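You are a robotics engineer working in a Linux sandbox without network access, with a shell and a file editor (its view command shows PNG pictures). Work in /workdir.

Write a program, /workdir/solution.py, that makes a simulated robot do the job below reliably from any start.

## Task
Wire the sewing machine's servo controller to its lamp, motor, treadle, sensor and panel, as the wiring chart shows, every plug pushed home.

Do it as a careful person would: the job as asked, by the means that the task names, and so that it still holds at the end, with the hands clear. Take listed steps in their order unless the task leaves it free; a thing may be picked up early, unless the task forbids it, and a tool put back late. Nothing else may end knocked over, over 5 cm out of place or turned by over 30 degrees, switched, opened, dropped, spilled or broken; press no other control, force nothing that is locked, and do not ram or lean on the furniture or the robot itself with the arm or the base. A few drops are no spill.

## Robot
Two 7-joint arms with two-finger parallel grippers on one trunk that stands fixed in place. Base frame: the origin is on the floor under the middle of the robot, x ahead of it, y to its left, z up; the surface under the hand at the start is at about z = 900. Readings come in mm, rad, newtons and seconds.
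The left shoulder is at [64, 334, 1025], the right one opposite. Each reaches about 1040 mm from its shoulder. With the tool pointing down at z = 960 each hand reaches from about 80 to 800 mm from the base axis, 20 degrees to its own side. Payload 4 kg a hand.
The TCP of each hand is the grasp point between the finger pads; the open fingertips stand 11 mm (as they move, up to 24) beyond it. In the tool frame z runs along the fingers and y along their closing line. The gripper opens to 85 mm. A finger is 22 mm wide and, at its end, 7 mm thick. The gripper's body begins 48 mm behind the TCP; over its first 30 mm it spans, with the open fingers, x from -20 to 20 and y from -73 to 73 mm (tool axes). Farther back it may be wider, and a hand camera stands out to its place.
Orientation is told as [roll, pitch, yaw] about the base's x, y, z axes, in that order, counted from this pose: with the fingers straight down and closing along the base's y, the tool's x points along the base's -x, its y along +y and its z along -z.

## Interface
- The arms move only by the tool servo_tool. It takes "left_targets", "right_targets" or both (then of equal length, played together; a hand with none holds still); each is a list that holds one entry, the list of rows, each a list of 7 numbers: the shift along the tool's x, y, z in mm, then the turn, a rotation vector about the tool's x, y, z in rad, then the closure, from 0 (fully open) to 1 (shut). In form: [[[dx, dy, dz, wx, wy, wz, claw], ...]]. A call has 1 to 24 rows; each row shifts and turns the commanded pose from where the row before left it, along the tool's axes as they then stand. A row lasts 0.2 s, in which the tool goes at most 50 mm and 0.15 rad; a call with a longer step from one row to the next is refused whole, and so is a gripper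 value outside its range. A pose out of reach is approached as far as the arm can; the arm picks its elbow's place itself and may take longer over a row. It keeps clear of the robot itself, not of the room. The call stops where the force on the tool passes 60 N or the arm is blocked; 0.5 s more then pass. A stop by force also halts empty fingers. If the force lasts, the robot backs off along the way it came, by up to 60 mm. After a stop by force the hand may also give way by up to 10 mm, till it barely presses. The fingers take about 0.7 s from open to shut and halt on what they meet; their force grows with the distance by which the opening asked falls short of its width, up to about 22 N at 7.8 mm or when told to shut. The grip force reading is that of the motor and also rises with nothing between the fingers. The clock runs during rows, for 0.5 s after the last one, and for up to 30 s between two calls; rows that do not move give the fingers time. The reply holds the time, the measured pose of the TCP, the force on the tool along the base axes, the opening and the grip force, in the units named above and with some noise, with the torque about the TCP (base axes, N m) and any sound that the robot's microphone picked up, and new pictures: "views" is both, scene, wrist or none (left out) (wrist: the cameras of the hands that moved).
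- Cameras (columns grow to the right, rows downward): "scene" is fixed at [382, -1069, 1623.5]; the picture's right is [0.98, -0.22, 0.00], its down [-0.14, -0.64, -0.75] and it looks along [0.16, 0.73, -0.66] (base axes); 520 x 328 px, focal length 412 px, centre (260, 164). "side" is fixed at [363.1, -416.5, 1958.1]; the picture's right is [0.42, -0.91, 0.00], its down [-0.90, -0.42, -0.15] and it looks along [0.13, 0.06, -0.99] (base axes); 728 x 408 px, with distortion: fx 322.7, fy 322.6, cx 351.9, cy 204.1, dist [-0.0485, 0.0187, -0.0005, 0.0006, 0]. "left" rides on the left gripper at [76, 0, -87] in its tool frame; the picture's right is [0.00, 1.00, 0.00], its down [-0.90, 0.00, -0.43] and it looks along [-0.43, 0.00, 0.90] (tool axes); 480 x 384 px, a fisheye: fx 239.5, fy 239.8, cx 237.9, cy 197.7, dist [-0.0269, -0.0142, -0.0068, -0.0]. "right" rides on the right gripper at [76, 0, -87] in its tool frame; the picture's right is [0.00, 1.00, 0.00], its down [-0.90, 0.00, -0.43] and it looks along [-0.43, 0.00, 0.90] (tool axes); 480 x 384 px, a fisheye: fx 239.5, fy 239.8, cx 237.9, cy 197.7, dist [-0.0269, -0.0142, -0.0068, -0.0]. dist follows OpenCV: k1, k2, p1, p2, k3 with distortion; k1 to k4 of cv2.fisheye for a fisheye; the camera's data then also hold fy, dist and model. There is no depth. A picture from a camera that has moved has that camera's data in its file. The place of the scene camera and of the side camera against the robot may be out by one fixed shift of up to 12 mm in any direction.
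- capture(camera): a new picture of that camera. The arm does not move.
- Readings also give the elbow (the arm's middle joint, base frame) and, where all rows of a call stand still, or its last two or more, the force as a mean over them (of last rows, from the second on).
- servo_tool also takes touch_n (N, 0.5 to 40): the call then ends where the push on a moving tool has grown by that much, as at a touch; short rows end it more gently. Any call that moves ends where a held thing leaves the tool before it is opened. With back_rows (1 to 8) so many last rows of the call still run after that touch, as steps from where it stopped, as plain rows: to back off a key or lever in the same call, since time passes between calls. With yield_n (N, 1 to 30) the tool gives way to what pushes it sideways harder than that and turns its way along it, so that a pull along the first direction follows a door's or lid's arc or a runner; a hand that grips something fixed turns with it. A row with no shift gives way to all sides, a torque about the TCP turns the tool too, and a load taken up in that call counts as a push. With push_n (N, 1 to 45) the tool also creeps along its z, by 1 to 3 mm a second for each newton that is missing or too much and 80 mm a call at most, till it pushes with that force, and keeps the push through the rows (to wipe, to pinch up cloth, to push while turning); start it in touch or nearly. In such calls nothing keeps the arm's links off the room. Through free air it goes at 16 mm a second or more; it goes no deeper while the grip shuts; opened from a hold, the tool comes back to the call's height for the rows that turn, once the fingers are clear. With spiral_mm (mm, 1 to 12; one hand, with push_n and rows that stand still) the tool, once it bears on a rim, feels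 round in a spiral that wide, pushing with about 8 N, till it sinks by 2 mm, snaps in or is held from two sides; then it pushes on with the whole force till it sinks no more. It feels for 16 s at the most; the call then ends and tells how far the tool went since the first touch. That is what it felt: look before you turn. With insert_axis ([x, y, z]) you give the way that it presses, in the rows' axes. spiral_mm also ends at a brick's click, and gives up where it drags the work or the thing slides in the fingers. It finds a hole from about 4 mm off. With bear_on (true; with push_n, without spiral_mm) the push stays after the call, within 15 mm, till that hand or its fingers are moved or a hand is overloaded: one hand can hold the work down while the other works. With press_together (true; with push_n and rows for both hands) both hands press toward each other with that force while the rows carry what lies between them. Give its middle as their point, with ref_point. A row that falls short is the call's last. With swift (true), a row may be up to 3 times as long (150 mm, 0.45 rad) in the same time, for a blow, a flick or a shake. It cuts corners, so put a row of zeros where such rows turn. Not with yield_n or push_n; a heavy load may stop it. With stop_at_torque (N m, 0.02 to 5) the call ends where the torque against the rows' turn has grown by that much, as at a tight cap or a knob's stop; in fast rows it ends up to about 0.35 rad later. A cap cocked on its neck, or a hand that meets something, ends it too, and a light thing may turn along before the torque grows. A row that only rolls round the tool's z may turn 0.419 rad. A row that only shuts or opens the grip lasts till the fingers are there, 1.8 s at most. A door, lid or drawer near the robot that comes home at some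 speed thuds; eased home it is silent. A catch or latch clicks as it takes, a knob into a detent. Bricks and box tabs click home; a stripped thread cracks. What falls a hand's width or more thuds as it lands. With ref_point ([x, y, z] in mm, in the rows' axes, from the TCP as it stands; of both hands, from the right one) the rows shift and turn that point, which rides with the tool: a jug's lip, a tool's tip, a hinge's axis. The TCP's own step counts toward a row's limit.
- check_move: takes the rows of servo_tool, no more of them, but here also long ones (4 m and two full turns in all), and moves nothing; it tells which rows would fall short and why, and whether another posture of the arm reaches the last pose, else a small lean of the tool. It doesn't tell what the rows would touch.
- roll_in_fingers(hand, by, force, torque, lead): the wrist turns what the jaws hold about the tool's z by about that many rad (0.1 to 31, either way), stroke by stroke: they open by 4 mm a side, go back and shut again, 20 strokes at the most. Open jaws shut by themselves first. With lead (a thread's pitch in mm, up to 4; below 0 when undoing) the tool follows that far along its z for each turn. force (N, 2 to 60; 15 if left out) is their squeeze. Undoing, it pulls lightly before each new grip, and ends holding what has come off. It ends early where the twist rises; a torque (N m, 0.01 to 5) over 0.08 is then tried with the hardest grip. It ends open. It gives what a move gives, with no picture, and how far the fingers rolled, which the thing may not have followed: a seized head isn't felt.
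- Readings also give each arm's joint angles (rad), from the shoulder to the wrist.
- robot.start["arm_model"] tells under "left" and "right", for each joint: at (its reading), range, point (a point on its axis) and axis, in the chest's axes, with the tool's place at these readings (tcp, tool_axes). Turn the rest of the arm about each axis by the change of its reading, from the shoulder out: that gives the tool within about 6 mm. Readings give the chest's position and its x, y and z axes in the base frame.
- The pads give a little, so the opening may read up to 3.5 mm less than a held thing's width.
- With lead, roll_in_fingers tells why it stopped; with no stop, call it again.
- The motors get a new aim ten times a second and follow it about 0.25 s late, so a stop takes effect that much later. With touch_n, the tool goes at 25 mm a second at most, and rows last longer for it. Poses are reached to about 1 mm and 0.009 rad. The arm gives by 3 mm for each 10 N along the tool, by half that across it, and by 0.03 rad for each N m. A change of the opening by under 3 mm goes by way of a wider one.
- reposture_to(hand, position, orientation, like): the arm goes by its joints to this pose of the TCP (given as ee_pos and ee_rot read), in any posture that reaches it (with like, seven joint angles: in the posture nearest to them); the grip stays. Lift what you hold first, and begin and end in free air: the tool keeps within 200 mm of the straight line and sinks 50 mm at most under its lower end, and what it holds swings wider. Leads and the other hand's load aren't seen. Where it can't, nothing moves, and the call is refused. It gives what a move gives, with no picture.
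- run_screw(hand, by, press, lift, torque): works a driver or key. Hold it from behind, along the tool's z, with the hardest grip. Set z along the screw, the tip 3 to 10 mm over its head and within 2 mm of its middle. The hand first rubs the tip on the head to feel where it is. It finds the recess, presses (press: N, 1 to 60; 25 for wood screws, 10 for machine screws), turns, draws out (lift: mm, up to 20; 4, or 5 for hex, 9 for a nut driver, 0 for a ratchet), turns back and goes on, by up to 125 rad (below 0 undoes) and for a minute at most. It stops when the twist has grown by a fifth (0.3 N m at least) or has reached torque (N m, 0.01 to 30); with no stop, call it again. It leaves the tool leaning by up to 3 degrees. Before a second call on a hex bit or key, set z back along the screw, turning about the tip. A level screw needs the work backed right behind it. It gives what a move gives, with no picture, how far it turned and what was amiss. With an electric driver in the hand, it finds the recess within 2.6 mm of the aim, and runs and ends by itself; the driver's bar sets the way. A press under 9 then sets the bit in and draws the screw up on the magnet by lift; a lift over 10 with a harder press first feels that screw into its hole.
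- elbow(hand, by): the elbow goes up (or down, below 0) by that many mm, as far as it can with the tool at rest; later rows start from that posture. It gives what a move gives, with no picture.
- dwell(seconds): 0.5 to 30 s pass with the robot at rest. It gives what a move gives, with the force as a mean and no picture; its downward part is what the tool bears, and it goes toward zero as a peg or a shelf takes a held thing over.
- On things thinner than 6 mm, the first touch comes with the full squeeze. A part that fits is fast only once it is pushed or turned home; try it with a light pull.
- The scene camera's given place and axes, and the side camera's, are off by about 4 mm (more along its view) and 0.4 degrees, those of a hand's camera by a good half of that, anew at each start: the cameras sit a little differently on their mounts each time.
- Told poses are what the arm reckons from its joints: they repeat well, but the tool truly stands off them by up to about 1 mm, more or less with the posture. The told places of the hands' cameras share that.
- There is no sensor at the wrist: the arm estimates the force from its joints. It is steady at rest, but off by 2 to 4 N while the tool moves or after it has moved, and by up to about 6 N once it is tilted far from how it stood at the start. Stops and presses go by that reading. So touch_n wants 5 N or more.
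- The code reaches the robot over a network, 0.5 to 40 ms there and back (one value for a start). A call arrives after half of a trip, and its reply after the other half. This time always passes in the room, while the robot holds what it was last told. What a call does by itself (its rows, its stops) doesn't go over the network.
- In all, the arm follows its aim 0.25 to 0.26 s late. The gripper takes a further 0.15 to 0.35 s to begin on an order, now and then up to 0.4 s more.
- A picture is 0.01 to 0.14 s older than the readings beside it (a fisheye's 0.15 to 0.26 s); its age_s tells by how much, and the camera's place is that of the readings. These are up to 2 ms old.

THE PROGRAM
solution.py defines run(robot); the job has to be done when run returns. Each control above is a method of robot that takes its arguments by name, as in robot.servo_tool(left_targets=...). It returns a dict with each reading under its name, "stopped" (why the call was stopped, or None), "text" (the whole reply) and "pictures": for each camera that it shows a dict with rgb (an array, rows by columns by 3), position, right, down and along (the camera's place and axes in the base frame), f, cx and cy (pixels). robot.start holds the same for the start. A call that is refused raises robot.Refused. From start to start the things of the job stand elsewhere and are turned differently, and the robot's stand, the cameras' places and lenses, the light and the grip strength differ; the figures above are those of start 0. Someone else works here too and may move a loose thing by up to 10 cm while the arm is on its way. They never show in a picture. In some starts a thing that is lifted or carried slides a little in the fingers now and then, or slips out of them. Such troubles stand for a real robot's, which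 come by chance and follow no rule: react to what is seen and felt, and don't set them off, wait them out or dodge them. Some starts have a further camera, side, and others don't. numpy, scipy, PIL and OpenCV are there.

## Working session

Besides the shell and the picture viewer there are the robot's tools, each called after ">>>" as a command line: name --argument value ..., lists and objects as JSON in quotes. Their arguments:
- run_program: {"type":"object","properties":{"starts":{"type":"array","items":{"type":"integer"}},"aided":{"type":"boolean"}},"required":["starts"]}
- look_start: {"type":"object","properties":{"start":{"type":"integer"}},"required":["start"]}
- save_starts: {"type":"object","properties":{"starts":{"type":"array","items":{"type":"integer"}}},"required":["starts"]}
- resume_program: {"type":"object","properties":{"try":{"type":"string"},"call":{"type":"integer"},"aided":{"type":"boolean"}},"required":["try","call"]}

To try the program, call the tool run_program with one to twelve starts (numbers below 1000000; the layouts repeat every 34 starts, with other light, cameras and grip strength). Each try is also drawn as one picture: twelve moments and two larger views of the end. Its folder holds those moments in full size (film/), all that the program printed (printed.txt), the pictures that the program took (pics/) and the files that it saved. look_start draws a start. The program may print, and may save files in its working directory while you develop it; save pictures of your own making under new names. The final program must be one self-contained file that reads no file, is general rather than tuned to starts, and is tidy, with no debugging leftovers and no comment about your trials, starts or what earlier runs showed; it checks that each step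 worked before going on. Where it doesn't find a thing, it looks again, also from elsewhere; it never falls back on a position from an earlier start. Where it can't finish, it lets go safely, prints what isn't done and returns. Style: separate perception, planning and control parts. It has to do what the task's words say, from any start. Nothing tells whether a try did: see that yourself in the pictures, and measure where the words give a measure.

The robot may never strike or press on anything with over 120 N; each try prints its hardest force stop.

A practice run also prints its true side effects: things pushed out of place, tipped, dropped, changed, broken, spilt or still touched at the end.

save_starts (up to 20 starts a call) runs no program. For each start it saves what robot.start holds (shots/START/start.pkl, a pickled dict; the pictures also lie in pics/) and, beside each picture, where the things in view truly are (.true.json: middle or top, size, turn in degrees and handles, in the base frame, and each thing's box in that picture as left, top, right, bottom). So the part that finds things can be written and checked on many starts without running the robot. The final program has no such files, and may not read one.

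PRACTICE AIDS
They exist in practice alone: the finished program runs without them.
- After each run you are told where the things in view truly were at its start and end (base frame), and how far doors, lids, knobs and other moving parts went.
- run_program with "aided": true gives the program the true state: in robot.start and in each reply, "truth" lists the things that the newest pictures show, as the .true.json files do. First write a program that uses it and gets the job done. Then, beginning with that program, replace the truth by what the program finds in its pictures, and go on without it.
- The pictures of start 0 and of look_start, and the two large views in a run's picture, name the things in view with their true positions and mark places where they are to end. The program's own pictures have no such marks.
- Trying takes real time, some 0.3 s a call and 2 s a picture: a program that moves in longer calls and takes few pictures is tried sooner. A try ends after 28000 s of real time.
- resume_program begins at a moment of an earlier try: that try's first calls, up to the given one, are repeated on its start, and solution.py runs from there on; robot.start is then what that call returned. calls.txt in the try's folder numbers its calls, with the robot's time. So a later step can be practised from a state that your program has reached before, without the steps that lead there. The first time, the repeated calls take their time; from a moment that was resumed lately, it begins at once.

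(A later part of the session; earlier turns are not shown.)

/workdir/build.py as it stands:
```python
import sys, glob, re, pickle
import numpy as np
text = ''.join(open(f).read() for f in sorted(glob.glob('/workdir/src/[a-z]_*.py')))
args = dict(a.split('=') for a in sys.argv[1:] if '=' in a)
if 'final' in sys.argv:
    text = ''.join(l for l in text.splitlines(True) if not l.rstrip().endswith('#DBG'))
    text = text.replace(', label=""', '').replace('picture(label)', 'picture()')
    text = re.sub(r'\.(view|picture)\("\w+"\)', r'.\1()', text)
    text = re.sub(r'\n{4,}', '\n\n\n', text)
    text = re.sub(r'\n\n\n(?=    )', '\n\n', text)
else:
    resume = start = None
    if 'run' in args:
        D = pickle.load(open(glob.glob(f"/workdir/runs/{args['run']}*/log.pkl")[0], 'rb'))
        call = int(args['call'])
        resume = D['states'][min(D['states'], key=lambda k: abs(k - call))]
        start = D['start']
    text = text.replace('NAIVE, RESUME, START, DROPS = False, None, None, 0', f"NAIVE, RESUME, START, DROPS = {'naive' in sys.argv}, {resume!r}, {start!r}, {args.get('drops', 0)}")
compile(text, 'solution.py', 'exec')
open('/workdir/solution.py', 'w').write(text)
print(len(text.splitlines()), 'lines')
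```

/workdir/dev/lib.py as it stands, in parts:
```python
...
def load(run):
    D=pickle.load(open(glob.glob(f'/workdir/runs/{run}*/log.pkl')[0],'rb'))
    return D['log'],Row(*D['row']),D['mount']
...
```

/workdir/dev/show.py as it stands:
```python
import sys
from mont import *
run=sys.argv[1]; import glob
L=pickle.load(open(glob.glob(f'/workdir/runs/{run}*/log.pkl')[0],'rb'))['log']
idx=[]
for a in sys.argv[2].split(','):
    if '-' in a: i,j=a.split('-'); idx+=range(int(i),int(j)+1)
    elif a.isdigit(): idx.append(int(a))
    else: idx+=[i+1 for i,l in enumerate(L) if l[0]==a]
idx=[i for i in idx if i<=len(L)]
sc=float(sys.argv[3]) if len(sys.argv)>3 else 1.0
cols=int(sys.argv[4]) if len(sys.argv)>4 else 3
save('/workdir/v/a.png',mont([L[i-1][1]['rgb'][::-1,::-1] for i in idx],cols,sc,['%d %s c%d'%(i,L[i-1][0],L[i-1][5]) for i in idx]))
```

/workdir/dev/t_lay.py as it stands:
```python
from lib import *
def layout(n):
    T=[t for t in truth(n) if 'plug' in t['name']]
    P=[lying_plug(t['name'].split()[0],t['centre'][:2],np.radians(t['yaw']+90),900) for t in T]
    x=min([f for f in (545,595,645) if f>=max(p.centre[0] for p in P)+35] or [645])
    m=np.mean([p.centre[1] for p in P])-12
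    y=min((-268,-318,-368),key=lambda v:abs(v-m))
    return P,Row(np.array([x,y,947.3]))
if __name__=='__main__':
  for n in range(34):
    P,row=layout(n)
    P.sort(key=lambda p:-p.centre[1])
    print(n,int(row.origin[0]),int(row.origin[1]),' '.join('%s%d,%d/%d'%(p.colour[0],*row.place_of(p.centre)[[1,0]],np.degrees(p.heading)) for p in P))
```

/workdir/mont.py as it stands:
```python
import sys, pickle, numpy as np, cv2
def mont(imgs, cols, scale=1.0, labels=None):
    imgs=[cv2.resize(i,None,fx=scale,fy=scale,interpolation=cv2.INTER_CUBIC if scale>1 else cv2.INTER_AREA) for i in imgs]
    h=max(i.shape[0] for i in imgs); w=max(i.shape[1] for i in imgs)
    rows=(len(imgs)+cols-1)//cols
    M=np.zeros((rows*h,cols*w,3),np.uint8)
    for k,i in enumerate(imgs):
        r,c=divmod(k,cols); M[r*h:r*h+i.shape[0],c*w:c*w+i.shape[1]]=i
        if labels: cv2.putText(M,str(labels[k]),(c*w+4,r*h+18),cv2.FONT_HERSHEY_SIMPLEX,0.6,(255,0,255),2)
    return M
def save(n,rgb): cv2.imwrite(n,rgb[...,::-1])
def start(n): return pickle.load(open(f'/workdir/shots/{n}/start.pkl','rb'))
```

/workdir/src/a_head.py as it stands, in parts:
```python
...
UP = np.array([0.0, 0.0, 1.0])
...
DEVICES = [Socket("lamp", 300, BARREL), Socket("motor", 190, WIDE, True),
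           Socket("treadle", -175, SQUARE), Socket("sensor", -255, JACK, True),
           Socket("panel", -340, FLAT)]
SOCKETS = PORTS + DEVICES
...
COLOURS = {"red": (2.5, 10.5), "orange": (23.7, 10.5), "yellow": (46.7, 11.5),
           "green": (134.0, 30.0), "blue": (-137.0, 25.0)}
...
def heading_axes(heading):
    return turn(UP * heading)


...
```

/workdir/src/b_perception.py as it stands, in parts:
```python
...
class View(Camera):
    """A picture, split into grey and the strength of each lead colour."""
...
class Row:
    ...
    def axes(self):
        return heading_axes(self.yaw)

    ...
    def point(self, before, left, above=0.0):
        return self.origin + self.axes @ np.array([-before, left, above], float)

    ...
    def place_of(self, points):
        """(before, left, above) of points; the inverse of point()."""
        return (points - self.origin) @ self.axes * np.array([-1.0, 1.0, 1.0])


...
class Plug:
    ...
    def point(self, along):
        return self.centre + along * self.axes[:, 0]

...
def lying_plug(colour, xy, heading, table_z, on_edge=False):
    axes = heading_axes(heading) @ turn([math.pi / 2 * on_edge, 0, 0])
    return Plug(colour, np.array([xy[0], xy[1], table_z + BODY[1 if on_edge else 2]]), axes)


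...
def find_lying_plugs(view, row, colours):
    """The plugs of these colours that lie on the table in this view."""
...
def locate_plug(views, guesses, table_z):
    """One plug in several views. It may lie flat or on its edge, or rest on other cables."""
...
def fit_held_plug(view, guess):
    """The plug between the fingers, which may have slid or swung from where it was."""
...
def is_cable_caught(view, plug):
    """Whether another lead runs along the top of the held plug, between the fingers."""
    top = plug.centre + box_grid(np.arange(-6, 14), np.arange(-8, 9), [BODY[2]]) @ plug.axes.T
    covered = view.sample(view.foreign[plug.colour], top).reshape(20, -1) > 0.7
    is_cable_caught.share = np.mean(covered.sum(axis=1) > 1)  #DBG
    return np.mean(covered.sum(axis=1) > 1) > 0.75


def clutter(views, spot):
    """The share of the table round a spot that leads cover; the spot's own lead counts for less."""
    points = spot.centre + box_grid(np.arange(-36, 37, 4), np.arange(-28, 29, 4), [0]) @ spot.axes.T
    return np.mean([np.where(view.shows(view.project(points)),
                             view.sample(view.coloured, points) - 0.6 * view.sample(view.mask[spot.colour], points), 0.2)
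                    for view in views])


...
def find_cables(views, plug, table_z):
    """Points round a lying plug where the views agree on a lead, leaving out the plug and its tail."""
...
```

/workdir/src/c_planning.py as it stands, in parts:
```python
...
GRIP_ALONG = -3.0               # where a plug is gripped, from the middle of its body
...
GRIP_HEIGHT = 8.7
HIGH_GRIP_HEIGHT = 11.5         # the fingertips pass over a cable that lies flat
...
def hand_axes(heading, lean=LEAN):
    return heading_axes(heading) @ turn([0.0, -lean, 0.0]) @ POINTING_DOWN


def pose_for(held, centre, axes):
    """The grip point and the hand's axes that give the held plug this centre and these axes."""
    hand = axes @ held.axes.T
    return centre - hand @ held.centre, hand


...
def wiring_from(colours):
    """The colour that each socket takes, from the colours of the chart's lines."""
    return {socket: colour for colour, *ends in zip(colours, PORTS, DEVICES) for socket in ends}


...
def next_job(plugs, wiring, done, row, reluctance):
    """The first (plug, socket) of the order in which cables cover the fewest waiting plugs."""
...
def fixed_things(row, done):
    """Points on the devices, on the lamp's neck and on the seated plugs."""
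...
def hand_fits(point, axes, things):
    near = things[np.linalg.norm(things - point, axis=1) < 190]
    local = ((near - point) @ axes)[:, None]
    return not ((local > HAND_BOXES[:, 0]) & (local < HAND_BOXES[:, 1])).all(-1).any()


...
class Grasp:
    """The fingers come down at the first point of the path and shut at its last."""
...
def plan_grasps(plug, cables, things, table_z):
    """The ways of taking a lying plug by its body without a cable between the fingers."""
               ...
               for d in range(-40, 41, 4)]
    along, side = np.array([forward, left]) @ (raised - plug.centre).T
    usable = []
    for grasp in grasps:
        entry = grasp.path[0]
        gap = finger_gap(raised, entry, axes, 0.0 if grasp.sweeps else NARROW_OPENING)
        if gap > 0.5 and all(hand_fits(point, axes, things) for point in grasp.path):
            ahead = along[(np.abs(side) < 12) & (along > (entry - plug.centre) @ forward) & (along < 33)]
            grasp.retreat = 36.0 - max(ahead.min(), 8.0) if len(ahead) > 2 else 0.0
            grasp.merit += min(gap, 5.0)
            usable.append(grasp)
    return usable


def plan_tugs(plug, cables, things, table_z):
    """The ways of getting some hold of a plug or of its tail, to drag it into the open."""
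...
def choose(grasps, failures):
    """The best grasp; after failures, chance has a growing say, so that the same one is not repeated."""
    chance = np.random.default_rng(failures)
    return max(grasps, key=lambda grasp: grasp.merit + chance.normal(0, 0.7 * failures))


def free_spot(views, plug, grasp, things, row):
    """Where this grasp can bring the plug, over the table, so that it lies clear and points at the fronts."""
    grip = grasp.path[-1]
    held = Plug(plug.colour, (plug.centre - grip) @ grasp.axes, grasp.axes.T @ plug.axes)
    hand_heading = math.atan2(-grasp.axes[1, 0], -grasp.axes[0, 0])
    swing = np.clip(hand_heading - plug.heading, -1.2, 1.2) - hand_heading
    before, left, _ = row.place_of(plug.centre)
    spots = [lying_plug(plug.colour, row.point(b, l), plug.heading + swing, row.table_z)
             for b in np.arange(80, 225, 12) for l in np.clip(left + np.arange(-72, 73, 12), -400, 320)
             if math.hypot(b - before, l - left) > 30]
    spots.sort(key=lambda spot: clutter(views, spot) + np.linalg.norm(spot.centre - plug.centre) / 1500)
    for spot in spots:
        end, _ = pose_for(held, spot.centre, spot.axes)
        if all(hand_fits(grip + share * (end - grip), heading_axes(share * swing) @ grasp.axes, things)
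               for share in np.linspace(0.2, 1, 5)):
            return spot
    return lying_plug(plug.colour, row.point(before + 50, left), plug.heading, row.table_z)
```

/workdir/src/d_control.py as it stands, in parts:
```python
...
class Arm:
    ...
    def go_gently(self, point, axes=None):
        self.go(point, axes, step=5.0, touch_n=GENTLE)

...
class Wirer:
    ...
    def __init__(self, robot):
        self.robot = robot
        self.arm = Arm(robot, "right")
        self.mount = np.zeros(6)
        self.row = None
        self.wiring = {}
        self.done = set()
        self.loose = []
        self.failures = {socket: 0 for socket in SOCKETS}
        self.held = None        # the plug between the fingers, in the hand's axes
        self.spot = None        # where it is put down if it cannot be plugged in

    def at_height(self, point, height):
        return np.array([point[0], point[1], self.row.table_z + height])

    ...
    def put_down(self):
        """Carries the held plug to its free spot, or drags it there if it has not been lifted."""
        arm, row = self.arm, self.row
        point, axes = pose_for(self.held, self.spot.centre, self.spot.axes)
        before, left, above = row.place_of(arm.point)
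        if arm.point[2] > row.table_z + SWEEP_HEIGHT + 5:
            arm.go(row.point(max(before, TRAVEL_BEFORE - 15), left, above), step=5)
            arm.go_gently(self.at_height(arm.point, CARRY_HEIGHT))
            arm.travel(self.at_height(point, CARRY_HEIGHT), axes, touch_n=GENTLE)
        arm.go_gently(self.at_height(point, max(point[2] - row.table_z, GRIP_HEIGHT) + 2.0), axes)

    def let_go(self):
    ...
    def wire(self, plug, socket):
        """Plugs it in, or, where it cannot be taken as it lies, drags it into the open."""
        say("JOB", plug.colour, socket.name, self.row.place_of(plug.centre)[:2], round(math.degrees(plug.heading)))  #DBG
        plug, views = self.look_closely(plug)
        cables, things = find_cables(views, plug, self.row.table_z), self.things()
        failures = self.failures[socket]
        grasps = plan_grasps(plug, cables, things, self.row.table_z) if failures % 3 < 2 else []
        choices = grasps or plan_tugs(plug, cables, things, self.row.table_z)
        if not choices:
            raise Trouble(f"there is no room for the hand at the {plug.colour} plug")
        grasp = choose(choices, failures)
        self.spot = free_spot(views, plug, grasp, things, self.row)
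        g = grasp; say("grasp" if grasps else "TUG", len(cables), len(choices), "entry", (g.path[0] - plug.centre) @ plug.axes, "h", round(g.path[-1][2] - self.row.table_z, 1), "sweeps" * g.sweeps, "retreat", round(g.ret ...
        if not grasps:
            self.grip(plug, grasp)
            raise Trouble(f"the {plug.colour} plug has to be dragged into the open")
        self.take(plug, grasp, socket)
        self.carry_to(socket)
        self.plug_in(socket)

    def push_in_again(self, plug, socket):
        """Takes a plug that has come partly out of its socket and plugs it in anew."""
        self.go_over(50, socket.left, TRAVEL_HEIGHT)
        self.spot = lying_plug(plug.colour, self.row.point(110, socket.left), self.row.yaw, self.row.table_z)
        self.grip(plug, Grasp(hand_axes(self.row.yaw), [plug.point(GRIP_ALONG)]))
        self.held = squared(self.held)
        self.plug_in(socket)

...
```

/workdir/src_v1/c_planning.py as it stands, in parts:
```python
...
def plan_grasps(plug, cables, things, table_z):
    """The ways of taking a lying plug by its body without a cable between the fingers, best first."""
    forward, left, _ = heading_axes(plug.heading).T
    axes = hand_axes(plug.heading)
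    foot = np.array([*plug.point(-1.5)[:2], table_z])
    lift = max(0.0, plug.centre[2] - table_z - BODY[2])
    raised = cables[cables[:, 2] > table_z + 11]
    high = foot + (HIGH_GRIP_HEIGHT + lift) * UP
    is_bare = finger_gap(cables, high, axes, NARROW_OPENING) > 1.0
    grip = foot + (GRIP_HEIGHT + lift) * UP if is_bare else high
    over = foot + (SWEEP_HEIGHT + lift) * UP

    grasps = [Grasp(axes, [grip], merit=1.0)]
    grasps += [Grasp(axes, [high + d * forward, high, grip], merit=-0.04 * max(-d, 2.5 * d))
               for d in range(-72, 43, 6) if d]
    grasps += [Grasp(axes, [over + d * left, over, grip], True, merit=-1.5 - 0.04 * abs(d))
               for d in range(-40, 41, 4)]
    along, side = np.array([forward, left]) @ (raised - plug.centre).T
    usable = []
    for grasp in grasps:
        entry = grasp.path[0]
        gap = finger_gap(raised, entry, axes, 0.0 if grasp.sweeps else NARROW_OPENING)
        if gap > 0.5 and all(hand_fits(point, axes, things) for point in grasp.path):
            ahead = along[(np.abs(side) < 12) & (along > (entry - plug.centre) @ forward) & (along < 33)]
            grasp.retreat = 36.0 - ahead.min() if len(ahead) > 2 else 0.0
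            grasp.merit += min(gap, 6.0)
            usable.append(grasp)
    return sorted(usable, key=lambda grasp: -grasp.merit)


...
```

```bash
cd /workdir && python - <<'EOF'
p='/workdir/src/c_planning.py'
s=open(p).read()
s=s.replace("36.0 - max(ahead.min(), 8.0) if","36.0 - ahead.min() if")
a=s.index("def free_spot")
s=s[:a]+'''def plan_aside(views, plug, grasp, things, row):
    """A pose to which the hand can drag the plug, so that this lies clear and points at the fronts."""
    grip = grasp.path[-1]
    hand_heading = math.atan2(-grasp.axes[1, 0], -grasp.axes[0, 0])
    swing = np.clip(hand_heading - plug.heading, -1.2, 1.2) - hand_heading
    before, left, _ = row.place_of(plug.centre)
    spots = [lying_plug(plug.colour, row.point(b, l), plug.heading + swing, row.table_z)
             for b in np.arange(80, 225, 12) for l in np.clip(left + np.arange(-72, 73, 12), -400, 320)
             if math.hypot(b - before, l - left) > 30]
    spots.sort(key=lambda spot: clutter(views, spot) + np.linalg.norm(spot.centre - plug.centre) / 1500)
    for spot in spots:
        end = spot.centre + heading_axes(swing) @ (grip - plug.centre)
        end[2] = row.table_z + HIGH_GRIP_HEIGHT
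        if all(hand_fits(grip + share * (end - grip), heading_axes(share * swing) @ grasp.axes, things)
               for share in np.linspace(0.2, 1, 5)):
            return end, heading_axes(swing) @ grasp.axes
    return grip - 50 * row.axes[:, 0] + 2 * UP, grasp.axes
'''
open(p,'w').write(s)
p='/workdir/src/d_control.py'
s=open(p).read()
s=s.replace("        self.spot = None        # where it is put down if it cannot be plugged in","        self.aside = None       # the hand's pose for putting it down if it cannot be plugged in")
s=s.replace("        point, axes = pose_for(self.held, self.spot.centre, self.spot.axes)\n","        point, axes = self.aside\n")
s=s.replace("        arm.go_gently(self.at_height(point, max(point[2] - row.table_z, GRIP_HEIGHT) + 2.0), axes)\n","        arm.go_gently(point, axes)\n")
s=s.replace("self.spot = free_spot(views","self.aside = plan_aside(views").replace('"spot", self.row.place_of(self.spot.centre)[:2])','"spot", self.row.place_of(self.aside[0])[:2])')
s=s.replace('''        self.spot = lying_plug(plug.colour, self.row.point(110, socket.left), self.row.yaw, self.row.table_z)
        self.grip(plug, Grasp(hand_axes(self.row.yaw), [plug.point(GRIP_ALONG)]))''','''        axes = hand_axes(self.row.yaw)
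        self.aside = self.at_height(self.row.point(110, socket.left), HIGH_GRIP_HEIGHT), axes
        self.grip(plug, Grasp(axes, [plug.point(GRIP_ALONG)]))''')
open(p,'w').write(s)
EOF
export PYTHONPATH=/workdir/dev:$PYTHONPATH
cat > dev/t_plan.py <<'EOF'
from lib import *
import re,time
from t_lay import layout
W=wiring_from(['yellow','red','green','orange','blue'])
for n in (0,3,13,20,33):
    P,row=layout(n); done=set(); seq=[]; t=time.time()
    while P:
        p,s=next_job(P,W,done,row,lambda p,s:0); P=[q for q in P if q is not p]; done.add(s); seq.append(p.colour[0]+':'+s.name[-5:])
    print(n,seq,round(time.time()-t,1))
L,row,mount=load('011_start20')
Vs=[View(l[1],mount) for l in L[62:65]]
g=find_lying_plugs(Vs[1],row,['blue']); p=locate_plug(Vs,g,row.table_z); C=find_cables(Vs,p,row.table_z)
done=set(SOCKETS)-{DEVICES[4]}; T=fixed_things(row,done)
t=time.time(); print(len(plan_grasps(p,C,T,row.table_z)),time.time()-t)
tugs=plan_tugs(p,C,T,row.table_z); g=choose(tugs,0); print(len(tugs),(g.path[0]-p.centre)@p.axes,g.merit,g.opening,time.time()-t)
e,a=plan_aside(Vs,p,g,T,row); print(row.place_of(p.centre),row.place_of(e),a,time.time()-t)
for run,idx in (('011_start13',(27,50)),('010',range(10,70))):
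    L,row,mount=load(run)
    for i in idx:
        if i<=len(L) and L[i-1][0]=='lifted':
            V=View(L[i-1][1],mount); pt,ax=L[i-1][2:4]
            A=ax@hand_axes(0).T
            fits=[fit_held_plug(V,Plug(c,pt+A@[1.5,0,-1.5],A)) for c in COLOURS]
            p=max(fits,key=lambda f:f.support); print(run,i,p.colour,round(p.support,2),is_cable_caught(V,p),is_cable_caught.share)
EOF
python dev/t_plan.py
```

```text
0 ['g:eadle', 'o:ensor', 'b:panel', 'g:ort 3', 'o:ort 4', 'b:ort 5', 'r:ort 2', 'r:motor', 'y:ort 1', 'y:lamp'] 0.1
3 ['g:eadle', 'g:ort 3', 'o:ort 4', 'o:ensor', 'b:panel', 'b:ort 5', 'y:ort 1', 'r:ort 2', 'r:motor', 'y:lamp'] 0.1
13 ['o:ensor', 'b:panel', 'b:ort 5', 'y:ort 1', 'o:ort 4', 'r:ort 2', 'y:lamp', 'r:motor', 'g:ort 3', 'g:eadle'] 0.1
20 ['g:eadle', 'o:ensor', 'b:panel', 'b:ort 5', 'y:ort 1', 'g:ort 3', 'r:ort 2', 'y:lamp', 'r:motor', 'o:ort 4'] 0.1
33 ['o:ensor', 'b:panel', 'b:ort 5', 'y:ort 1', 'o:ort 4', 'g:eadle', 'r:ort 2', 'r:motor', 'y:lamp', 'g:ort 3'] 0.1
0 0.013349294662475586
14 [-50.   -0.    0.1] -1.7844750358513135 27.0 0.02581644058227539
[ 57.04 -48.7  -39.03] [ 130.   -120.77  -35.8 ] [[-0.94 -0.    0.34]
 [-0.    1.    0.  ]
 [-0.34  0.   -0.94]] 0.10741806030273438
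011_start13 27 yellow 0.91 False 0.25
011_start13 50 yellow 0.98 False 0.65
```

```bash
cd /workdir && grep -n "aside" src/d_control.py | head -20 && python build.py && python -c "
import ast,sys
src=open('/workdir/solution.py').read()
import builtins,symtable
g={}
exec(src,g)
def walk(t):
    for s in t.get_symbols():
        if s.is_global() and s.is_referenced() and s.get_name() not in g and not hasattr(builtins,s.get_name()): print('undefined',s.get_name(),t.get_name())
    for c in t.get_children(): walk(c)
walk(symtable.symtable(src,'s','exec'))
"
```

```text
150:        aside = 0.7 * self.own(plug).centre[1]
151:        self.grip_offset[1] += aside
152:        self.point = self.point + aside * self.axes[:, 1]
172:        self.aside = None       # the hand's pose for putting it down if it cannot be plugged in
219:        for aside in (20, -20, 0):
225:            places = [(55, socket.left + aside, 85) for socket in SOCKETS if socket not in seen]
265:        for aside in (side, -side, 0.0):
267:            if aside:
268:                self.go_over(max(before - 40, 28.0), left + aside, TRAVEL_HEIGHT, lean=LEAN / 2)
273:            views.append(self.view("side" if aside else "hover"))
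342:        point, axes = self.aside
437:        self.aside = plan_aside(views, plug, grasp, things, self.row)
438:        g = grasp; say("grasp" if grasps else "TUG", len(cables), len(choices), "entry", (g.path[0] - plug.centre) @ plug.axes, "h", round(g.path[-1][2] - self.row.table_z, 1), "sweeps" * g.sweeps, "retreat", round(g.retreat), "merit", round(g.merit, 1), "spot", self.row.place_of(self.aside[0])[:2])  #DBG
450:        self.aside = self.at_height(self.row.point(110, socket.left), HIGH_GRIP_HEIGHT), axes
1375 lines
undefined LUCK carry_to
```

>>> run_program --starts '[13,20,33,3,7,15,22,26]'

```text
start 13: the program ran to its end; ended at 1682 s after 1341 calls; force stops 0; side effects: none; picture: runs/012_start13/film.png
truly, at the start (base frame, mm): yellow lead middle [432.0, -241.0, 903.0]; yellow plug middle [513.0, -146.0, 908.0], turned -54.0 degrees; yellow plug middle [548.0, -195.0, 908.0], turned -54.0 degrees; red lead middle [432.0, 21.0, 903.0]; red plug middle [557.0, 15.0, 908.0], turned -107.0 degrees; red plug middle [539.0, -43.0, 908.0], turned -107.0 degrees; green lead middle [437.0, -481.0, 909.0]; green plug middle [557.0, -451.0, 908.0], turned -89.0 degrees; green plug middle [559.0, -511.0, 908.0], turned -89.0 degrees; orange lead middle [322.0, -468.0, 903.0]; orange plug middle [446.0, -444.0, 908.0], turned -93.0 degrees; orange plug middle [443.0, -504.0, 908.0], turned -93.0 degrees; blue lead middle [438.0, -437.0, 903.0]; blue plug middle [530.0, -352.0, 908.0], turned -61.0 degrees; blue plug middle [559.0, -404.0, 908.0], turned -61.0 degrees; cone of thread middle [100.0, -670.0, 908.0], turned -90.0 degrees
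truly, at the end (base frame, mm): yellow lead middle [520.0, -124.0, 927.0]; yellow plug middle [628.0, -18.0, 949.0], turned -90.0 degrees; yellow plug middle [627.0, -228.0, 948.0], turned -90.0 degrees; red lead middle [513.0, -199.0, 924.0]; red plug middle [627.0, -128.0, 948.0], turned -90.0 degrees; red plug middle [627.0, -272.0, 948.0], turned -90.0 degrees; green lead middle [510.0, -487.0, 924.0]; green plug middle [402.0, -446.0, 908.0], turned -104.0 degrees; green plug middle [629.0, -493.0, 948.0], turned -91.0 degrees; orange lead middle [539.0, -484.0, 925.0]; orange plug middle [629.0, -363.0, 948.0], turned -89.0 degrees; orange plug middle [630.0, -573.0, 948.0], turned -90.0 degrees; blue lead middle [527.0, -532.0, 924.0]; blue plug middle [627.0, -408.0, 948.0], turned -89.0 degrees; blue plug middle [626.0, -655.0, 947.0], turned -98.0 degrees
the right arm: stopped in row 8 (right hand): the force on the tool changed by as much as was asked; the commanded pose now lies on the row's line, as far along as the tool got
the right arm: stopped in row 11 (right hand): the force on the tool changed by as much as was asked; the commanded pose now lies on the row's line, as far along as the tool got
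Not wired: port 1, port 3.

start 20: the program ran to its end; ended at 756 s after 657 calls; force stops 0; side effects: none; picture: runs/012_start20/film.png
truly, at the start (base frame, mm): yellow lead middle [358.0, -114.0, 903.0]; yellow plug middle [480.0, -89.0, 908.0], turned -93.0 degrees; yellow plug middle [477.0, -149.0, 908.0], turned -93.0 degrees; red lead middle [344.0, -18.0, 903.0]; red plug middle [433.0, 68.0, 908.0], turned -60.0 degrees; red plug middle [463.0, 16.0, 908.0], turned -60.0 degrees; green lead middle [274.0, -348.0, 903.0]; green plug middle [403.0, -338.0, 908.0], turned -94.0 degrees; green plug middle [388.0, -395.0, 908.0], turned -99.0 degrees; orange lead middle [270.0, -454.0, 903.0]; orange plug middle [394.0, -461.0, 908.0], turned -108.0 degrees; orange plug middle [382.0, -517.0, 908.0], turned -113.0 degrees; blue lead middle [350.0, -295.0, 903.0]; blue plug middle [459.0, -254.0, 908.0], turned -72.0 degrees; blue plug middle [478.0, -311.0, 908.0], turned -72.0 degrees
truly, at the end (base frame, mm): yellow lead middle [420.0, -73.0, 925.0]; yellow plug middle [528.0, 32.0, 948.0], turned -90.0 degrees; yellow plug middle [528.0, -178.0, 948.0], turned -90.0 degrees; red lead middle [413.0, -149.0, 926.0]; red plug middle [527.0, -78.0, 949.0], turned -90.0 degrees; red plug middle [527.0, -222.0, 948.0], turned -91.0 degrees; green lead middle [416.0, -352.0, 924.0]; green plug middle [529.0, -268.0, 949.0], turned -90.0 degrees; green plug middle [529.0, -442.0, 948.0], turned -91.0 degrees; orange lead middle [423.0, -430.0, 927.0]; orange plug middle [530.0, -313.0, 948.0], turned -90.0 degrees; orange plug middle [530.0, -523.0, 948.0], turned -90.0 degrees; blue lead middle [428.0, -468.0, 930.0];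 blue plug middle [527.0, -358.0, 948.0], turned -89.0 degrees; blue plug middle [527.0, -607.0, 948.0], turned -91.0 degrees
Not wired: port 1, port 5, sensor.

start 33: the program ran to its end; ended at 1402 s after 1103 calls; force stops 0; side effects: none; picture: runs/012_start33/film.png
truly, at the start (base frame, mm): yellow lead middle [395.0, -196.0, 903.0]; yellow plug middle [500.0, -129.0, 908.0], turned -72.0 degrees; yellow plug middle [519.0, -186.0, 908.0], turned -72.0 degrees; red lead middle [470.0, 41.0, 903.0]; red plug middle [595.0, 46.0, 908.0], turned -102.0 degrees; red plug middle [582.0, -13.0, 908.0], turned -102.0 degrees; green lead middle [440.0, -406.0, 905.0]; green plug middle [565.0, -392.0, 908.0], turned -94.0 degrees; green plug middle [558.0, -450.0, 908.0], turned -96.0 degrees; orange lead middle [346.0, -438.0, 903.0]; orange plug middle [468.0, -400.0, 908.0], turned -87.0 degrees; orange plug middle [470.0, -459.0, 908.0], turned -86.0 degrees; blue lead middle [418.0, -325.0, 905.0]; blue plug middle [525.0, -251.0, 908.0], turned -69.0 degrees; blue plug middle [534.0, -307.0, 908.0], turned -67.0 degrees; cone of thread middle [100.0, -620.0, 908.0], turned -90.0 degrees
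truly, at the end (base frame, mm): yellow lead middle [520.0, -73.0, 925.0]; yellow plug middle [628.0, 32.0, 948.0], turned -90.0 degrees; yellow plug middle [628.0, -178.0, 948.0], turned -90.0 degrees; red lead middle [513.0, -151.0, 925.0]; red plug middle [627.0, -77.0, 948.0], turned -90.0 degrees; red plug middle [627.0, -222.0, 948.0], turned -91.0 degrees; green lead middle [510.0, -327.0, 925.0]; green plug middle [629.0, -268.0, 948.0], turned 91.0 degrees; green plug middle [418.0, -268.0, 908.0], turned -95.0 degrees; orange lead middle [521.0, -419.0, 925.0]; orange plug middle [630.0, -313.0, 948.0], turned -90.0 degrees; orange plug middle [630.0, -523.0, 948.0], turned -90.0 degrees; blue lead middle [534.0, -458.0, 933.0]; blue plug middle [627.0, -357.0, 948.0], turned -92.0 degrees; blue plug middle [627.0, -607.0, 948.0], turned -91.0 degrees
the right arm: stopped in row 4 (right hand): the force on the tool changed by as much as was asked; the commanded pose now lies on the row's line, as far along as the tool got
the right arm: stopped in row 4 (right hand): the force on the tool changed by as much as was asked; the commanded pose now lies on the row's line, as far along as the tool got
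the right arm: stopped in row 3 (right hand): the force on the tool changed by as much as was asked; the commanded pose now lies on the row's line, as far along as the tool got
Not wired: port 1, port 5, treadle, sensor.

start 3: the program ran to its end; ended at 748 s after 651 calls; force stops 0; side effects: none; picture: runs/012_start3/film.png
truly, at the start (base frame, mm): yellow lead middle [362.0, -57.0, 903.0]; yellow plug middle [481.0, -91.0, 908.0], turned -120.0 degrees; yellow plug middle [451.0, -143.0, 908.0], turned -120.0 degrees; red lead middle [390.0, 73.0, 903.0]; red plug middle [509.0, 37.0, 908.0], turned -121.0 degrees; red plug middle [478.0, -15.0, 908.0], turned -121.0 degrees; green lead middle [356.0, -403.0, 903.0]; green plug middle [468.0, -344.0, 908.0], turned -76.0 degrees; green plug middle [483.0, -402.0, 908.0], turned -76.0 degrees; orange lead middle [416.0, -608.0, 903.0]; orange plug middle [506.0, -518.0, 908.0], turned -59.0 degrees; orange plug middle [537.0, -569.0, 908.0], turned -59.0 degrees; blue lead middle [414.0, -203.0, 903.0]; blue plug middle [528.0, -146.0, 908.0], turned -84.0 degrees; blue plug middle [535.0, -206.0, 908.0], turned -84.0 degrees; cone of thread middle [90.0, -700.0, 908.0], turned -90.0 degrees
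truly, at the end (base frame, mm): yellow lead middle [470.0, -73.0, 925.0]; yellow plug middle [577.0, 32.0, 949.0], turned -90.0 degrees; yellow plug middle [577.0, -178.0, 948.0], turned -89.0 degrees; red lead middle [463.0, -153.0, 924.0]; red plug middle [577.0, -77.0, 948.0], turned -90.0 degrees; red plug middle [577.0, -222.0, 948.0], turned -90.0 degrees; green lead middle [466.0, -355.0, 925.0]; green plug middle [579.0, -268.0, 948.0], turned -90.0 degrees; green plug middle [579.0, -443.0, 948.0], turned -91.0 degrees; orange lead middle [478.0, -432.0, 928.0]; orange plug middle [580.0, -313.0, 948.0], turned -89.0 degrees; orange plug middle [580.0, -523.0, 948.0], turned -90.0 degrees; blue lead middle [476.0, -481.0, 925.0]; blue plug middle [577.0, -358.0, 948.0], turned -90.0 degrees; blue plug middle [577.0, -607.0, 949.0], turned -92.0 degrees
Not wired: port 1, port 5, treadle, sensor.

start 7: the program ran to its end; ended at 3 s after 2 calls; force stops 0; side effects: none; picture: runs/012_start7/film.png
truly, at the start (base frame, mm): yellow lead middle [438.0, -121.0, 903.0]; yellow plug middle [562.0, -138.0, 908.0], turned -112.0 degrees; yellow plug middle [539.0, -194.0, 908.0], turned -112.0 degrees; red lead middle [433.0, 37.0, 903.0]; red plug middle [551.0, 77.0, 908.0], turned -85.0 degrees; red plug middle [556.0, 17.0, 908.0], turned -85.0 degrees; green lead middle [477.0, -371.0, 903.0]; green plug middle [601.0, -338.0, 908.0], turned -92.0 degrees; green plug middle [598.0, -398.0, 908.0], turned -92.0 degrees; orange lead middle [442.0, -555.0, 903.0]; orange plug middle [532.0, -466.0, 908.0], turned -59.0 degrees; orange plug middle [563.0, -518.0, 908.0], turned -59.0 degrees; blue lead middle [398.0, -258.0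, 903.0]; blue plug middle [522.0, -265.0, 908.0], turned -107.0 degrees; blue plug middle [504.0, -322.0, 908.0], turned -107.0 degrees; cone of thread middle [100.0, -620.0, 908.0], turned -90.0 degrees
truly, at the end (base frame, mm): yellow lead middle [438.0, -121.0, 903.0]; yellow plug middle [562.0, -138.0, 908.0], turned -112.0 degrees; yellow plug middle [539.0, -194.0, 908.0], turned -112.0 degrees; red lead middle [433.0, 37.0, 903.0]; red plug middle [551.0, 77.0, 908.0], turned -85.0 degrees; red plug middle [556.0, 17.0, 908.0], turned -85.0 degrees; green lead middle [477.0, -371.0, 903.0]; green plug middle [601.0, -338.0, 908.0], turned -92.0 degrees; green plug middle [598.0, -398.0, 908.0], turned -92.0 degrees; orange lead middle [442.0, -555.0, 903.0]; orange plug middle [532.0, -466.0, 908.0], turned -59.0 degrees; orange plug middle [563.0, -518.0, 908.0], turned -59.0 degrees; blue lead middle [398.0, -258.0, 903.0]; blue plug middle [522.0, -265.0, 908.0], turned -107.0 degrees; blue plug middle [504.0, -322.0, 908.0], turned -107.0 degrees; cone of thread middle [100.0, -620.0, 908.0], turned -90.0 degrees
Stopped: the right arm refused a move: it found no way there; nothing moved
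Not wired: port 1, port 2, port 3, port 4, port 5, lamp, motor, treadle, sensor, panel.

start 15: the program ran to its end; ended at 781 s after 682 calls; force stops 0; side effects: none; picture: runs/012_start15/film.png
truly, at the start (base frame, mm): yellow lead middle [422.0, -170.0, 905.0]; yellow plug middle [540.0, -134.0, 908.0], turned -87.0 degrees; yellow plug middle [543.0, -194.0, 908.0], turned -87.0 degrees; red lead middle [300.0, -108.0, 903.0]; red plug middle [423.0, -86.0, 908.0], turned -94.0 degrees; red plug middle [418.0, -146.0, 908.0], turned -94.0 degrees; green lead middle [334.0, -342.0, 904.0]; green plug middle [459.0, -374.0, 908.0], turned -113.0 degrees; green plug middle [428.0, -421.0, 908.0], turned -119.0 degrees; orange lead middle [414.0, -633.0, 903.0]; orange plug middle [525.0, -572.0, 908.0], turned -75.0 degrees; orange plug middle [541.0, -630.0, 908.0], turned -75.0 degrees; blue lead middle [413.0, -335.0, 904.0]; blue plug middle [513.0, -251.0, 908.0], turned -64.0 degrees; blue plug middle [529.0, -311.0, 908.0], turned -60.0 degrees; cone of thread middle [50.0, -620.0, 908.0], turned -90.0 degrees
truly, at the end (base frame, mm): yellow lead middle [472.0, -89.0, 930.0]; yellow plug middle [578.0, 32.0, 948.0], turned -90.0 degrees; yellow plug middle [578.0, -177.0, 948.0], turned -91.0 degrees; red lead middle [465.0, -134.0, 926.0]; red plug middle [577.0, -78.0, 948.0], turned -90.0 degrees; red plug middle [577.0, -223.0, 948.0], turned -90.0 degrees; green lead middle [466.0, -355.0, 925.0]; green plug middle [579.0, -268.0, 948.0], turned -89.0 degrees; green plug middle [579.0, -443.0, 948.0], turned -90.0 degrees; orange lead middle [477.0, -432.0, 926.0]; orange plug middle [580.0, -313.0, 948.0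], turned -90.0 degrees; orange plug middle [580.0, -523.0, 948.0], turned -90.0 degrees; blue lead middle [477.0, -479.0, 924.0]; blue plug middle [577.0, -358.0, 948.0], turned -90.0 degrees; blue plug middle [577.0, -607.0, 948.0], turned -92.0 degrees
Not wired: port 1, port 5.

start 22: the program ran to its end; ended at 891 s after 731 calls; force stops 0; side effects: none; picture: runs/012_start22/film.png
truly, at the start (base frame, mm): yellow lead middle [423.0, -99.0, 903.0]; yellow plug middle [544.0, -130.0, 908.0], turned -118.0 degrees; yellow plug middle [516.0, -183.0, 908.0], turned -118.0 degrees; red lead middle [481.0, 4.0, 903.0]; red plug middle [604.0, -11.0, 908.0], turned -111.0 degrees; red plug middle [583.0, -67.0, 908.0], turned -111.0 degrees; green lead middle [408.0, -386.0, 903.0]; green plug middle [535.0, -387.0, 908.0], turned -104.0 degrees; green plug middle [520.0, -445.0, 908.0], turned -104.0 degrees; orange lead middle [425.0, -582.0, 903.0]; orange plug middle [548.0, -549.0, 908.0], turned -89.0 degrees; orange plug middle [549.0, -609.0, 908.0], turned -89.0 degrees; blue lead middle [465.0, -226.0, 903.0]; blue plug middle [589.0, -224.0, 908.0], turned -103.0 degrees; blue plug middle [576.0, -282.0, 908.0], turned -103.0 degrees; cone of thread middle [100.0, -620.0, 908.0], turned -90.0 degrees
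truly, at the end (base frame, mm): yellow lead middle [520.0, -71.0, 926.0]; yellow plug middle [628.0, 32.0, 948.0], turned -90.0 degrees; yellow plug middle [627.0, -177.0, 948.0], turned -91.0 degrees; red lead middle [513.0, -151.0, 925.0]; red plug middle [627.0, -77.0, 949.0], turned -90.0 degrees; red plug middle [627.0, -222.0, 948.0], turned -91.0 degrees; green lead middle [516.0, -360.0, 924.0]; green plug middle [629.0, -268.0, 949.0], turned -90.0 degrees; green plug middle [629.0, -443.0, 948.0], turned -90.0 degrees; orange lead middle [527.0, -429.0, 927.0]; orange plug middle [629.0, -313.0, 948.0], turned -90.0 degrees; orange plug middle [630.0, -523.0, 948.0], turned -90.0 degrees; blue lead middle [528.0, -476.0, 925.0]; blue plug middle [627.0, -358.0, 948.0], turned -90.0 degrees; blue plug middle [627.0, -608.0, 948.0], turned -91.0 degrees
the right arm: stopped in row 4 (right hand): the force on the tool changed by as much as was asked; the commanded pose now lies on the row's line, as far along as the tool got
the right arm: stopped in row 3 (right hand): the force on the tool changed by as much as was asked; the commanded pose now lies on the row's line, as far along as the tool got
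the right arm: stopped in row 5 (right hand): the force on the tool changed by as much as was asked; the commanded pose now lies on the row's line, as far along as the tool got
the right arm: stopped in row 7 (right hand): the force on the tool changed by as much as was asked; the commanded pose now lies on the row's line, as far along as the tool got
the right arm: stopped in row 13 (right hand): the force on the tool changed by as much as was asked; the commanded pose now lies on the row's line, as far along as the tool got
Not wired: port 1, treadle, sensor.

start 26: the program ran to its end; ended at 836 s after 706 calls; force stops 0; side effects: none; picture: runs/012_start26/film.png
truly, at the start (base frame, mm): yellow lead middle [398.0, -223.0, 903.0]; yellow plug middle [489.0, -138.0, 908.0], turned -61.0 degrees; yellow plug middle [518.0, -190.0, 908.0], turned -61.0 degrees; red lead middle [421.0, 100.0, 903.0]; red plug middle [543.0, 76.0, 908.0], turned -115.0 degrees; red plug middle [518.0, 21.0, 908.0], turned -115.0 degrees; green lead middle [369.0, -444.0, 903.0]; green plug middle [484.0, -393.0, 908.0], turned -80.0 degrees; green plug middle [495.0, -452.0, 908.0], turned -80.0 degrees; orange lead middle [334.0, -561.0, 903.0]; orange plug middle [457.0, -528.0, 908.0], turned -89.0 degrees; orange plug middle [458.0, -588.0, 908.0], turned -89.0 degrees; blue lead middle [336.0, -338.0, 903.0]; blue plug middle [445.0, -278.0, 908.0], turned -75.0 degrees; blue plug middle [461.0, -336.0, 908.0], turned -75.0 degrees
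truly, at the end (base frame, mm): yellow lead middle [470.0, -73.0, 925.0]; yellow plug middle [577.0, 32.0, 949.0], turned -90.0 degrees; yellow plug middle [578.0, -178.0, 948.0], turned -90.0 degrees; red lead middle [463.0, -151.0, 926.0]; red plug middle [577.0, -77.0, 949.0], turned -90.0 degrees; red plug middle [577.0, -222.0, 948.0], turned -91.0 degrees; green lead middle [467.0, -360.0, 924.0]; green plug middle [579.0, -268.0, 949.0], turned -90.0 degrees; green plug middle [579.0, -443.0, 948.0], turned -90.0 degrees; orange lead middle [478.0, -432.0, 929.0]; orange plug middle [580.0, -313.0, 948.0], turned -89.0 degrees; orange plug middle [580.0, -523.0, 948.0], turned -89.0 degrees; blue lead middle [477.0, -481.0, 924.0]; blue plug middle [577.0, -358.0, 948.0], turned -90.0 degrees; blue plug middle [577.0, -607.0, 948.0], turned -91.0 degrees
Not wired: port 1, port 5, treadle, sensor.
```

```bash
cd /workdir && for s in 20 3 15 22 26; do echo "== $s"; grep -E "TROUBLE|STOP|>>|TUG|NOSNAP|SWING|caught" runs/012_start$s/say.txt | cut -c1-170 | grep -v "no loose plug" | sed 's/the force on the tool changed by as much as was asked.*far along as the tool got/touch/; s/(right hand): the force on the tool changed by as much as was asked; the commanded pose now l[a-z ]*//' ; done; grep -E "seat|UNSEAT" runs/012_start3/say.txt | head -20
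```

```text
== 20
[  477 #73] TROUBLE a plug had come out
== 3
[  246 #38] push 7.4/8 7.2/21 7.1/24 7.2/26 [-26.2   2.1   3.2] [-7.2 -2.  -0.7] NOSNAP
[  478 #74] TROUBLE a plug had come out
== 15
[  376 #57] push 8.8/7 8.6/16 [-16.4   3.9   4.3] [-8.6 -1.5 -0.7] NOSNAP
[  457 #69] caught 0.05
[  492 #75] TROUBLE a plug had come out
== 22
[  274 #43] TUG 9100 10 entry [-35.    0.    0.9] h 8.7  retreat 0 merit -12.1 spot [127.  -20.7]
[  280 #43] TROUBLE the green plug has to be dragged into the open
[  282 #43]    STOP c199 stopped in row 4 [ 581.8 -348.5  910.1] [2.4 2.5 4.
[  282 #43] TROUBLE in put_down the right arm: stopped in row 4 
[  443 #70] TUG 8755 10 entry [-35.   -0.    0.6] h 8.7  retreat 0 merit -12.2 spot [127.  -18.4]
[  450 #70] TROUBLE the green plug has to be dragged into the open
[  451 #70]    STOP c328 stopped in row 3 [ 579.6 -349.   909.8] [ 3.3 -1.  
[  451 #70] TROUBLE in put_down the right arm: stopped in row 3 
[  464 #75] TUG 8679 10 entry [-50.   -0.    0.6] h 8.7  retreat 0 merit -12.9 spot [142.  -18.9]
[  471 #75] TROUBLE the green plug has to be dragged into the open
[  472 #75]    STOP c345 stopped in row 5 [ 562.5 -350.8  909.6] [ 4.1 -1.4 
[  472 #75] TROUBLE in put_down the right arm: stopped in row 5 
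[  485 #80] TUG 9111 11 entry [-22.  -0.   1.] h 8.7  retreat 0 merit -11.8 spot [114.  -19.7]
[  491 #80] TROUBLE the green plug has to be dragged into the open
[  493 #80]    STOP c362 stopped in row 7 [ 573.9 -328.9  910. ] [ 4.  -1.3 
[  493 #80] TROUBLE in put_down the right arm: stopped in row 7 
[  508 #86] TUG 9312 15 entry [-22.    0.    1.1] h 8.7  retreat 0 merit -11.8 spot [102.   -5.8]
[  515 #86] TROUBLE the green plug has to be dragged into the open
[  518 #86]    >> heard: pop
[  518 #86]    STOP c381 stopped in row 13 (right hand): the force on the tool changed by as much as was asked; the commanded pose now  [ 555.4 -290.3  912.7] [ 4.1 -4.2 
[  518 #86] TROUBLE in put_down the right arm: stopped in row 13 
[  536 #92] TROUBLE a plug had come out
[  616 #109] TUG 5434 22 entry [-22.    0.    1.3] h 8.7  retreat 0 merit 0.4 spot [126.   20.6]
[  622 #109] TROUBLE the green plug has to be dragged into the open
== 26
[  399 #61] TUG 15 19 entry [-12.   -0.    0.9] h 8.7  retreat 0 merit 2.5 spot [128.  319.6]
[  405 #61] TROUBLE the red plug has to be dragged into the open
[  510 #77]    >> heard: pop
[  522 #79] TROUBLE a plug had come out
[  543 #84] TROUBLE a plug had come out
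[  469 #70] seat lamp [ 0.3  0.6 -0.1] 0.85
[  469 #70] seat motor [-0.6  0.1  0. ] 0.92
[  472 #71] seat port 1 [-0.6  0.4 -0. ] 0.74
[  472 #71] UNSEATED port 1
[  472 #71] seat port 2 [-0.4  0.4 -0. ] 0.86
[  474 #72] seat port 3 [-1.1 -1.  -0.1] 0.56
[  474 #72] seat port 5 [ 0.1 -0.8 -0.1] 0.63
[  474 #72] UNSEATED port 5
[  474 #72] seat port 4 [-1.2 -0.8 -0. ] 1.0
[  477 #73] seat treadle [-0.3  0.2 -0.1] 0.56
[  477 #73] UNSEATED treadle
[  477 #73] seat sensor [-1.3  0.3  0. ] 0.63
[  477 #73] UNSEATED sensor
[  478 #74] seat panel [0.8 0.7 0.1] 0.78
```

```bash
cd /workdir && export PYTHONPATH=/workdir/dev:$PYTHONPATH && python dev/show.py 012_start3 inspect 0.9 3
```

```text
(no output)
```

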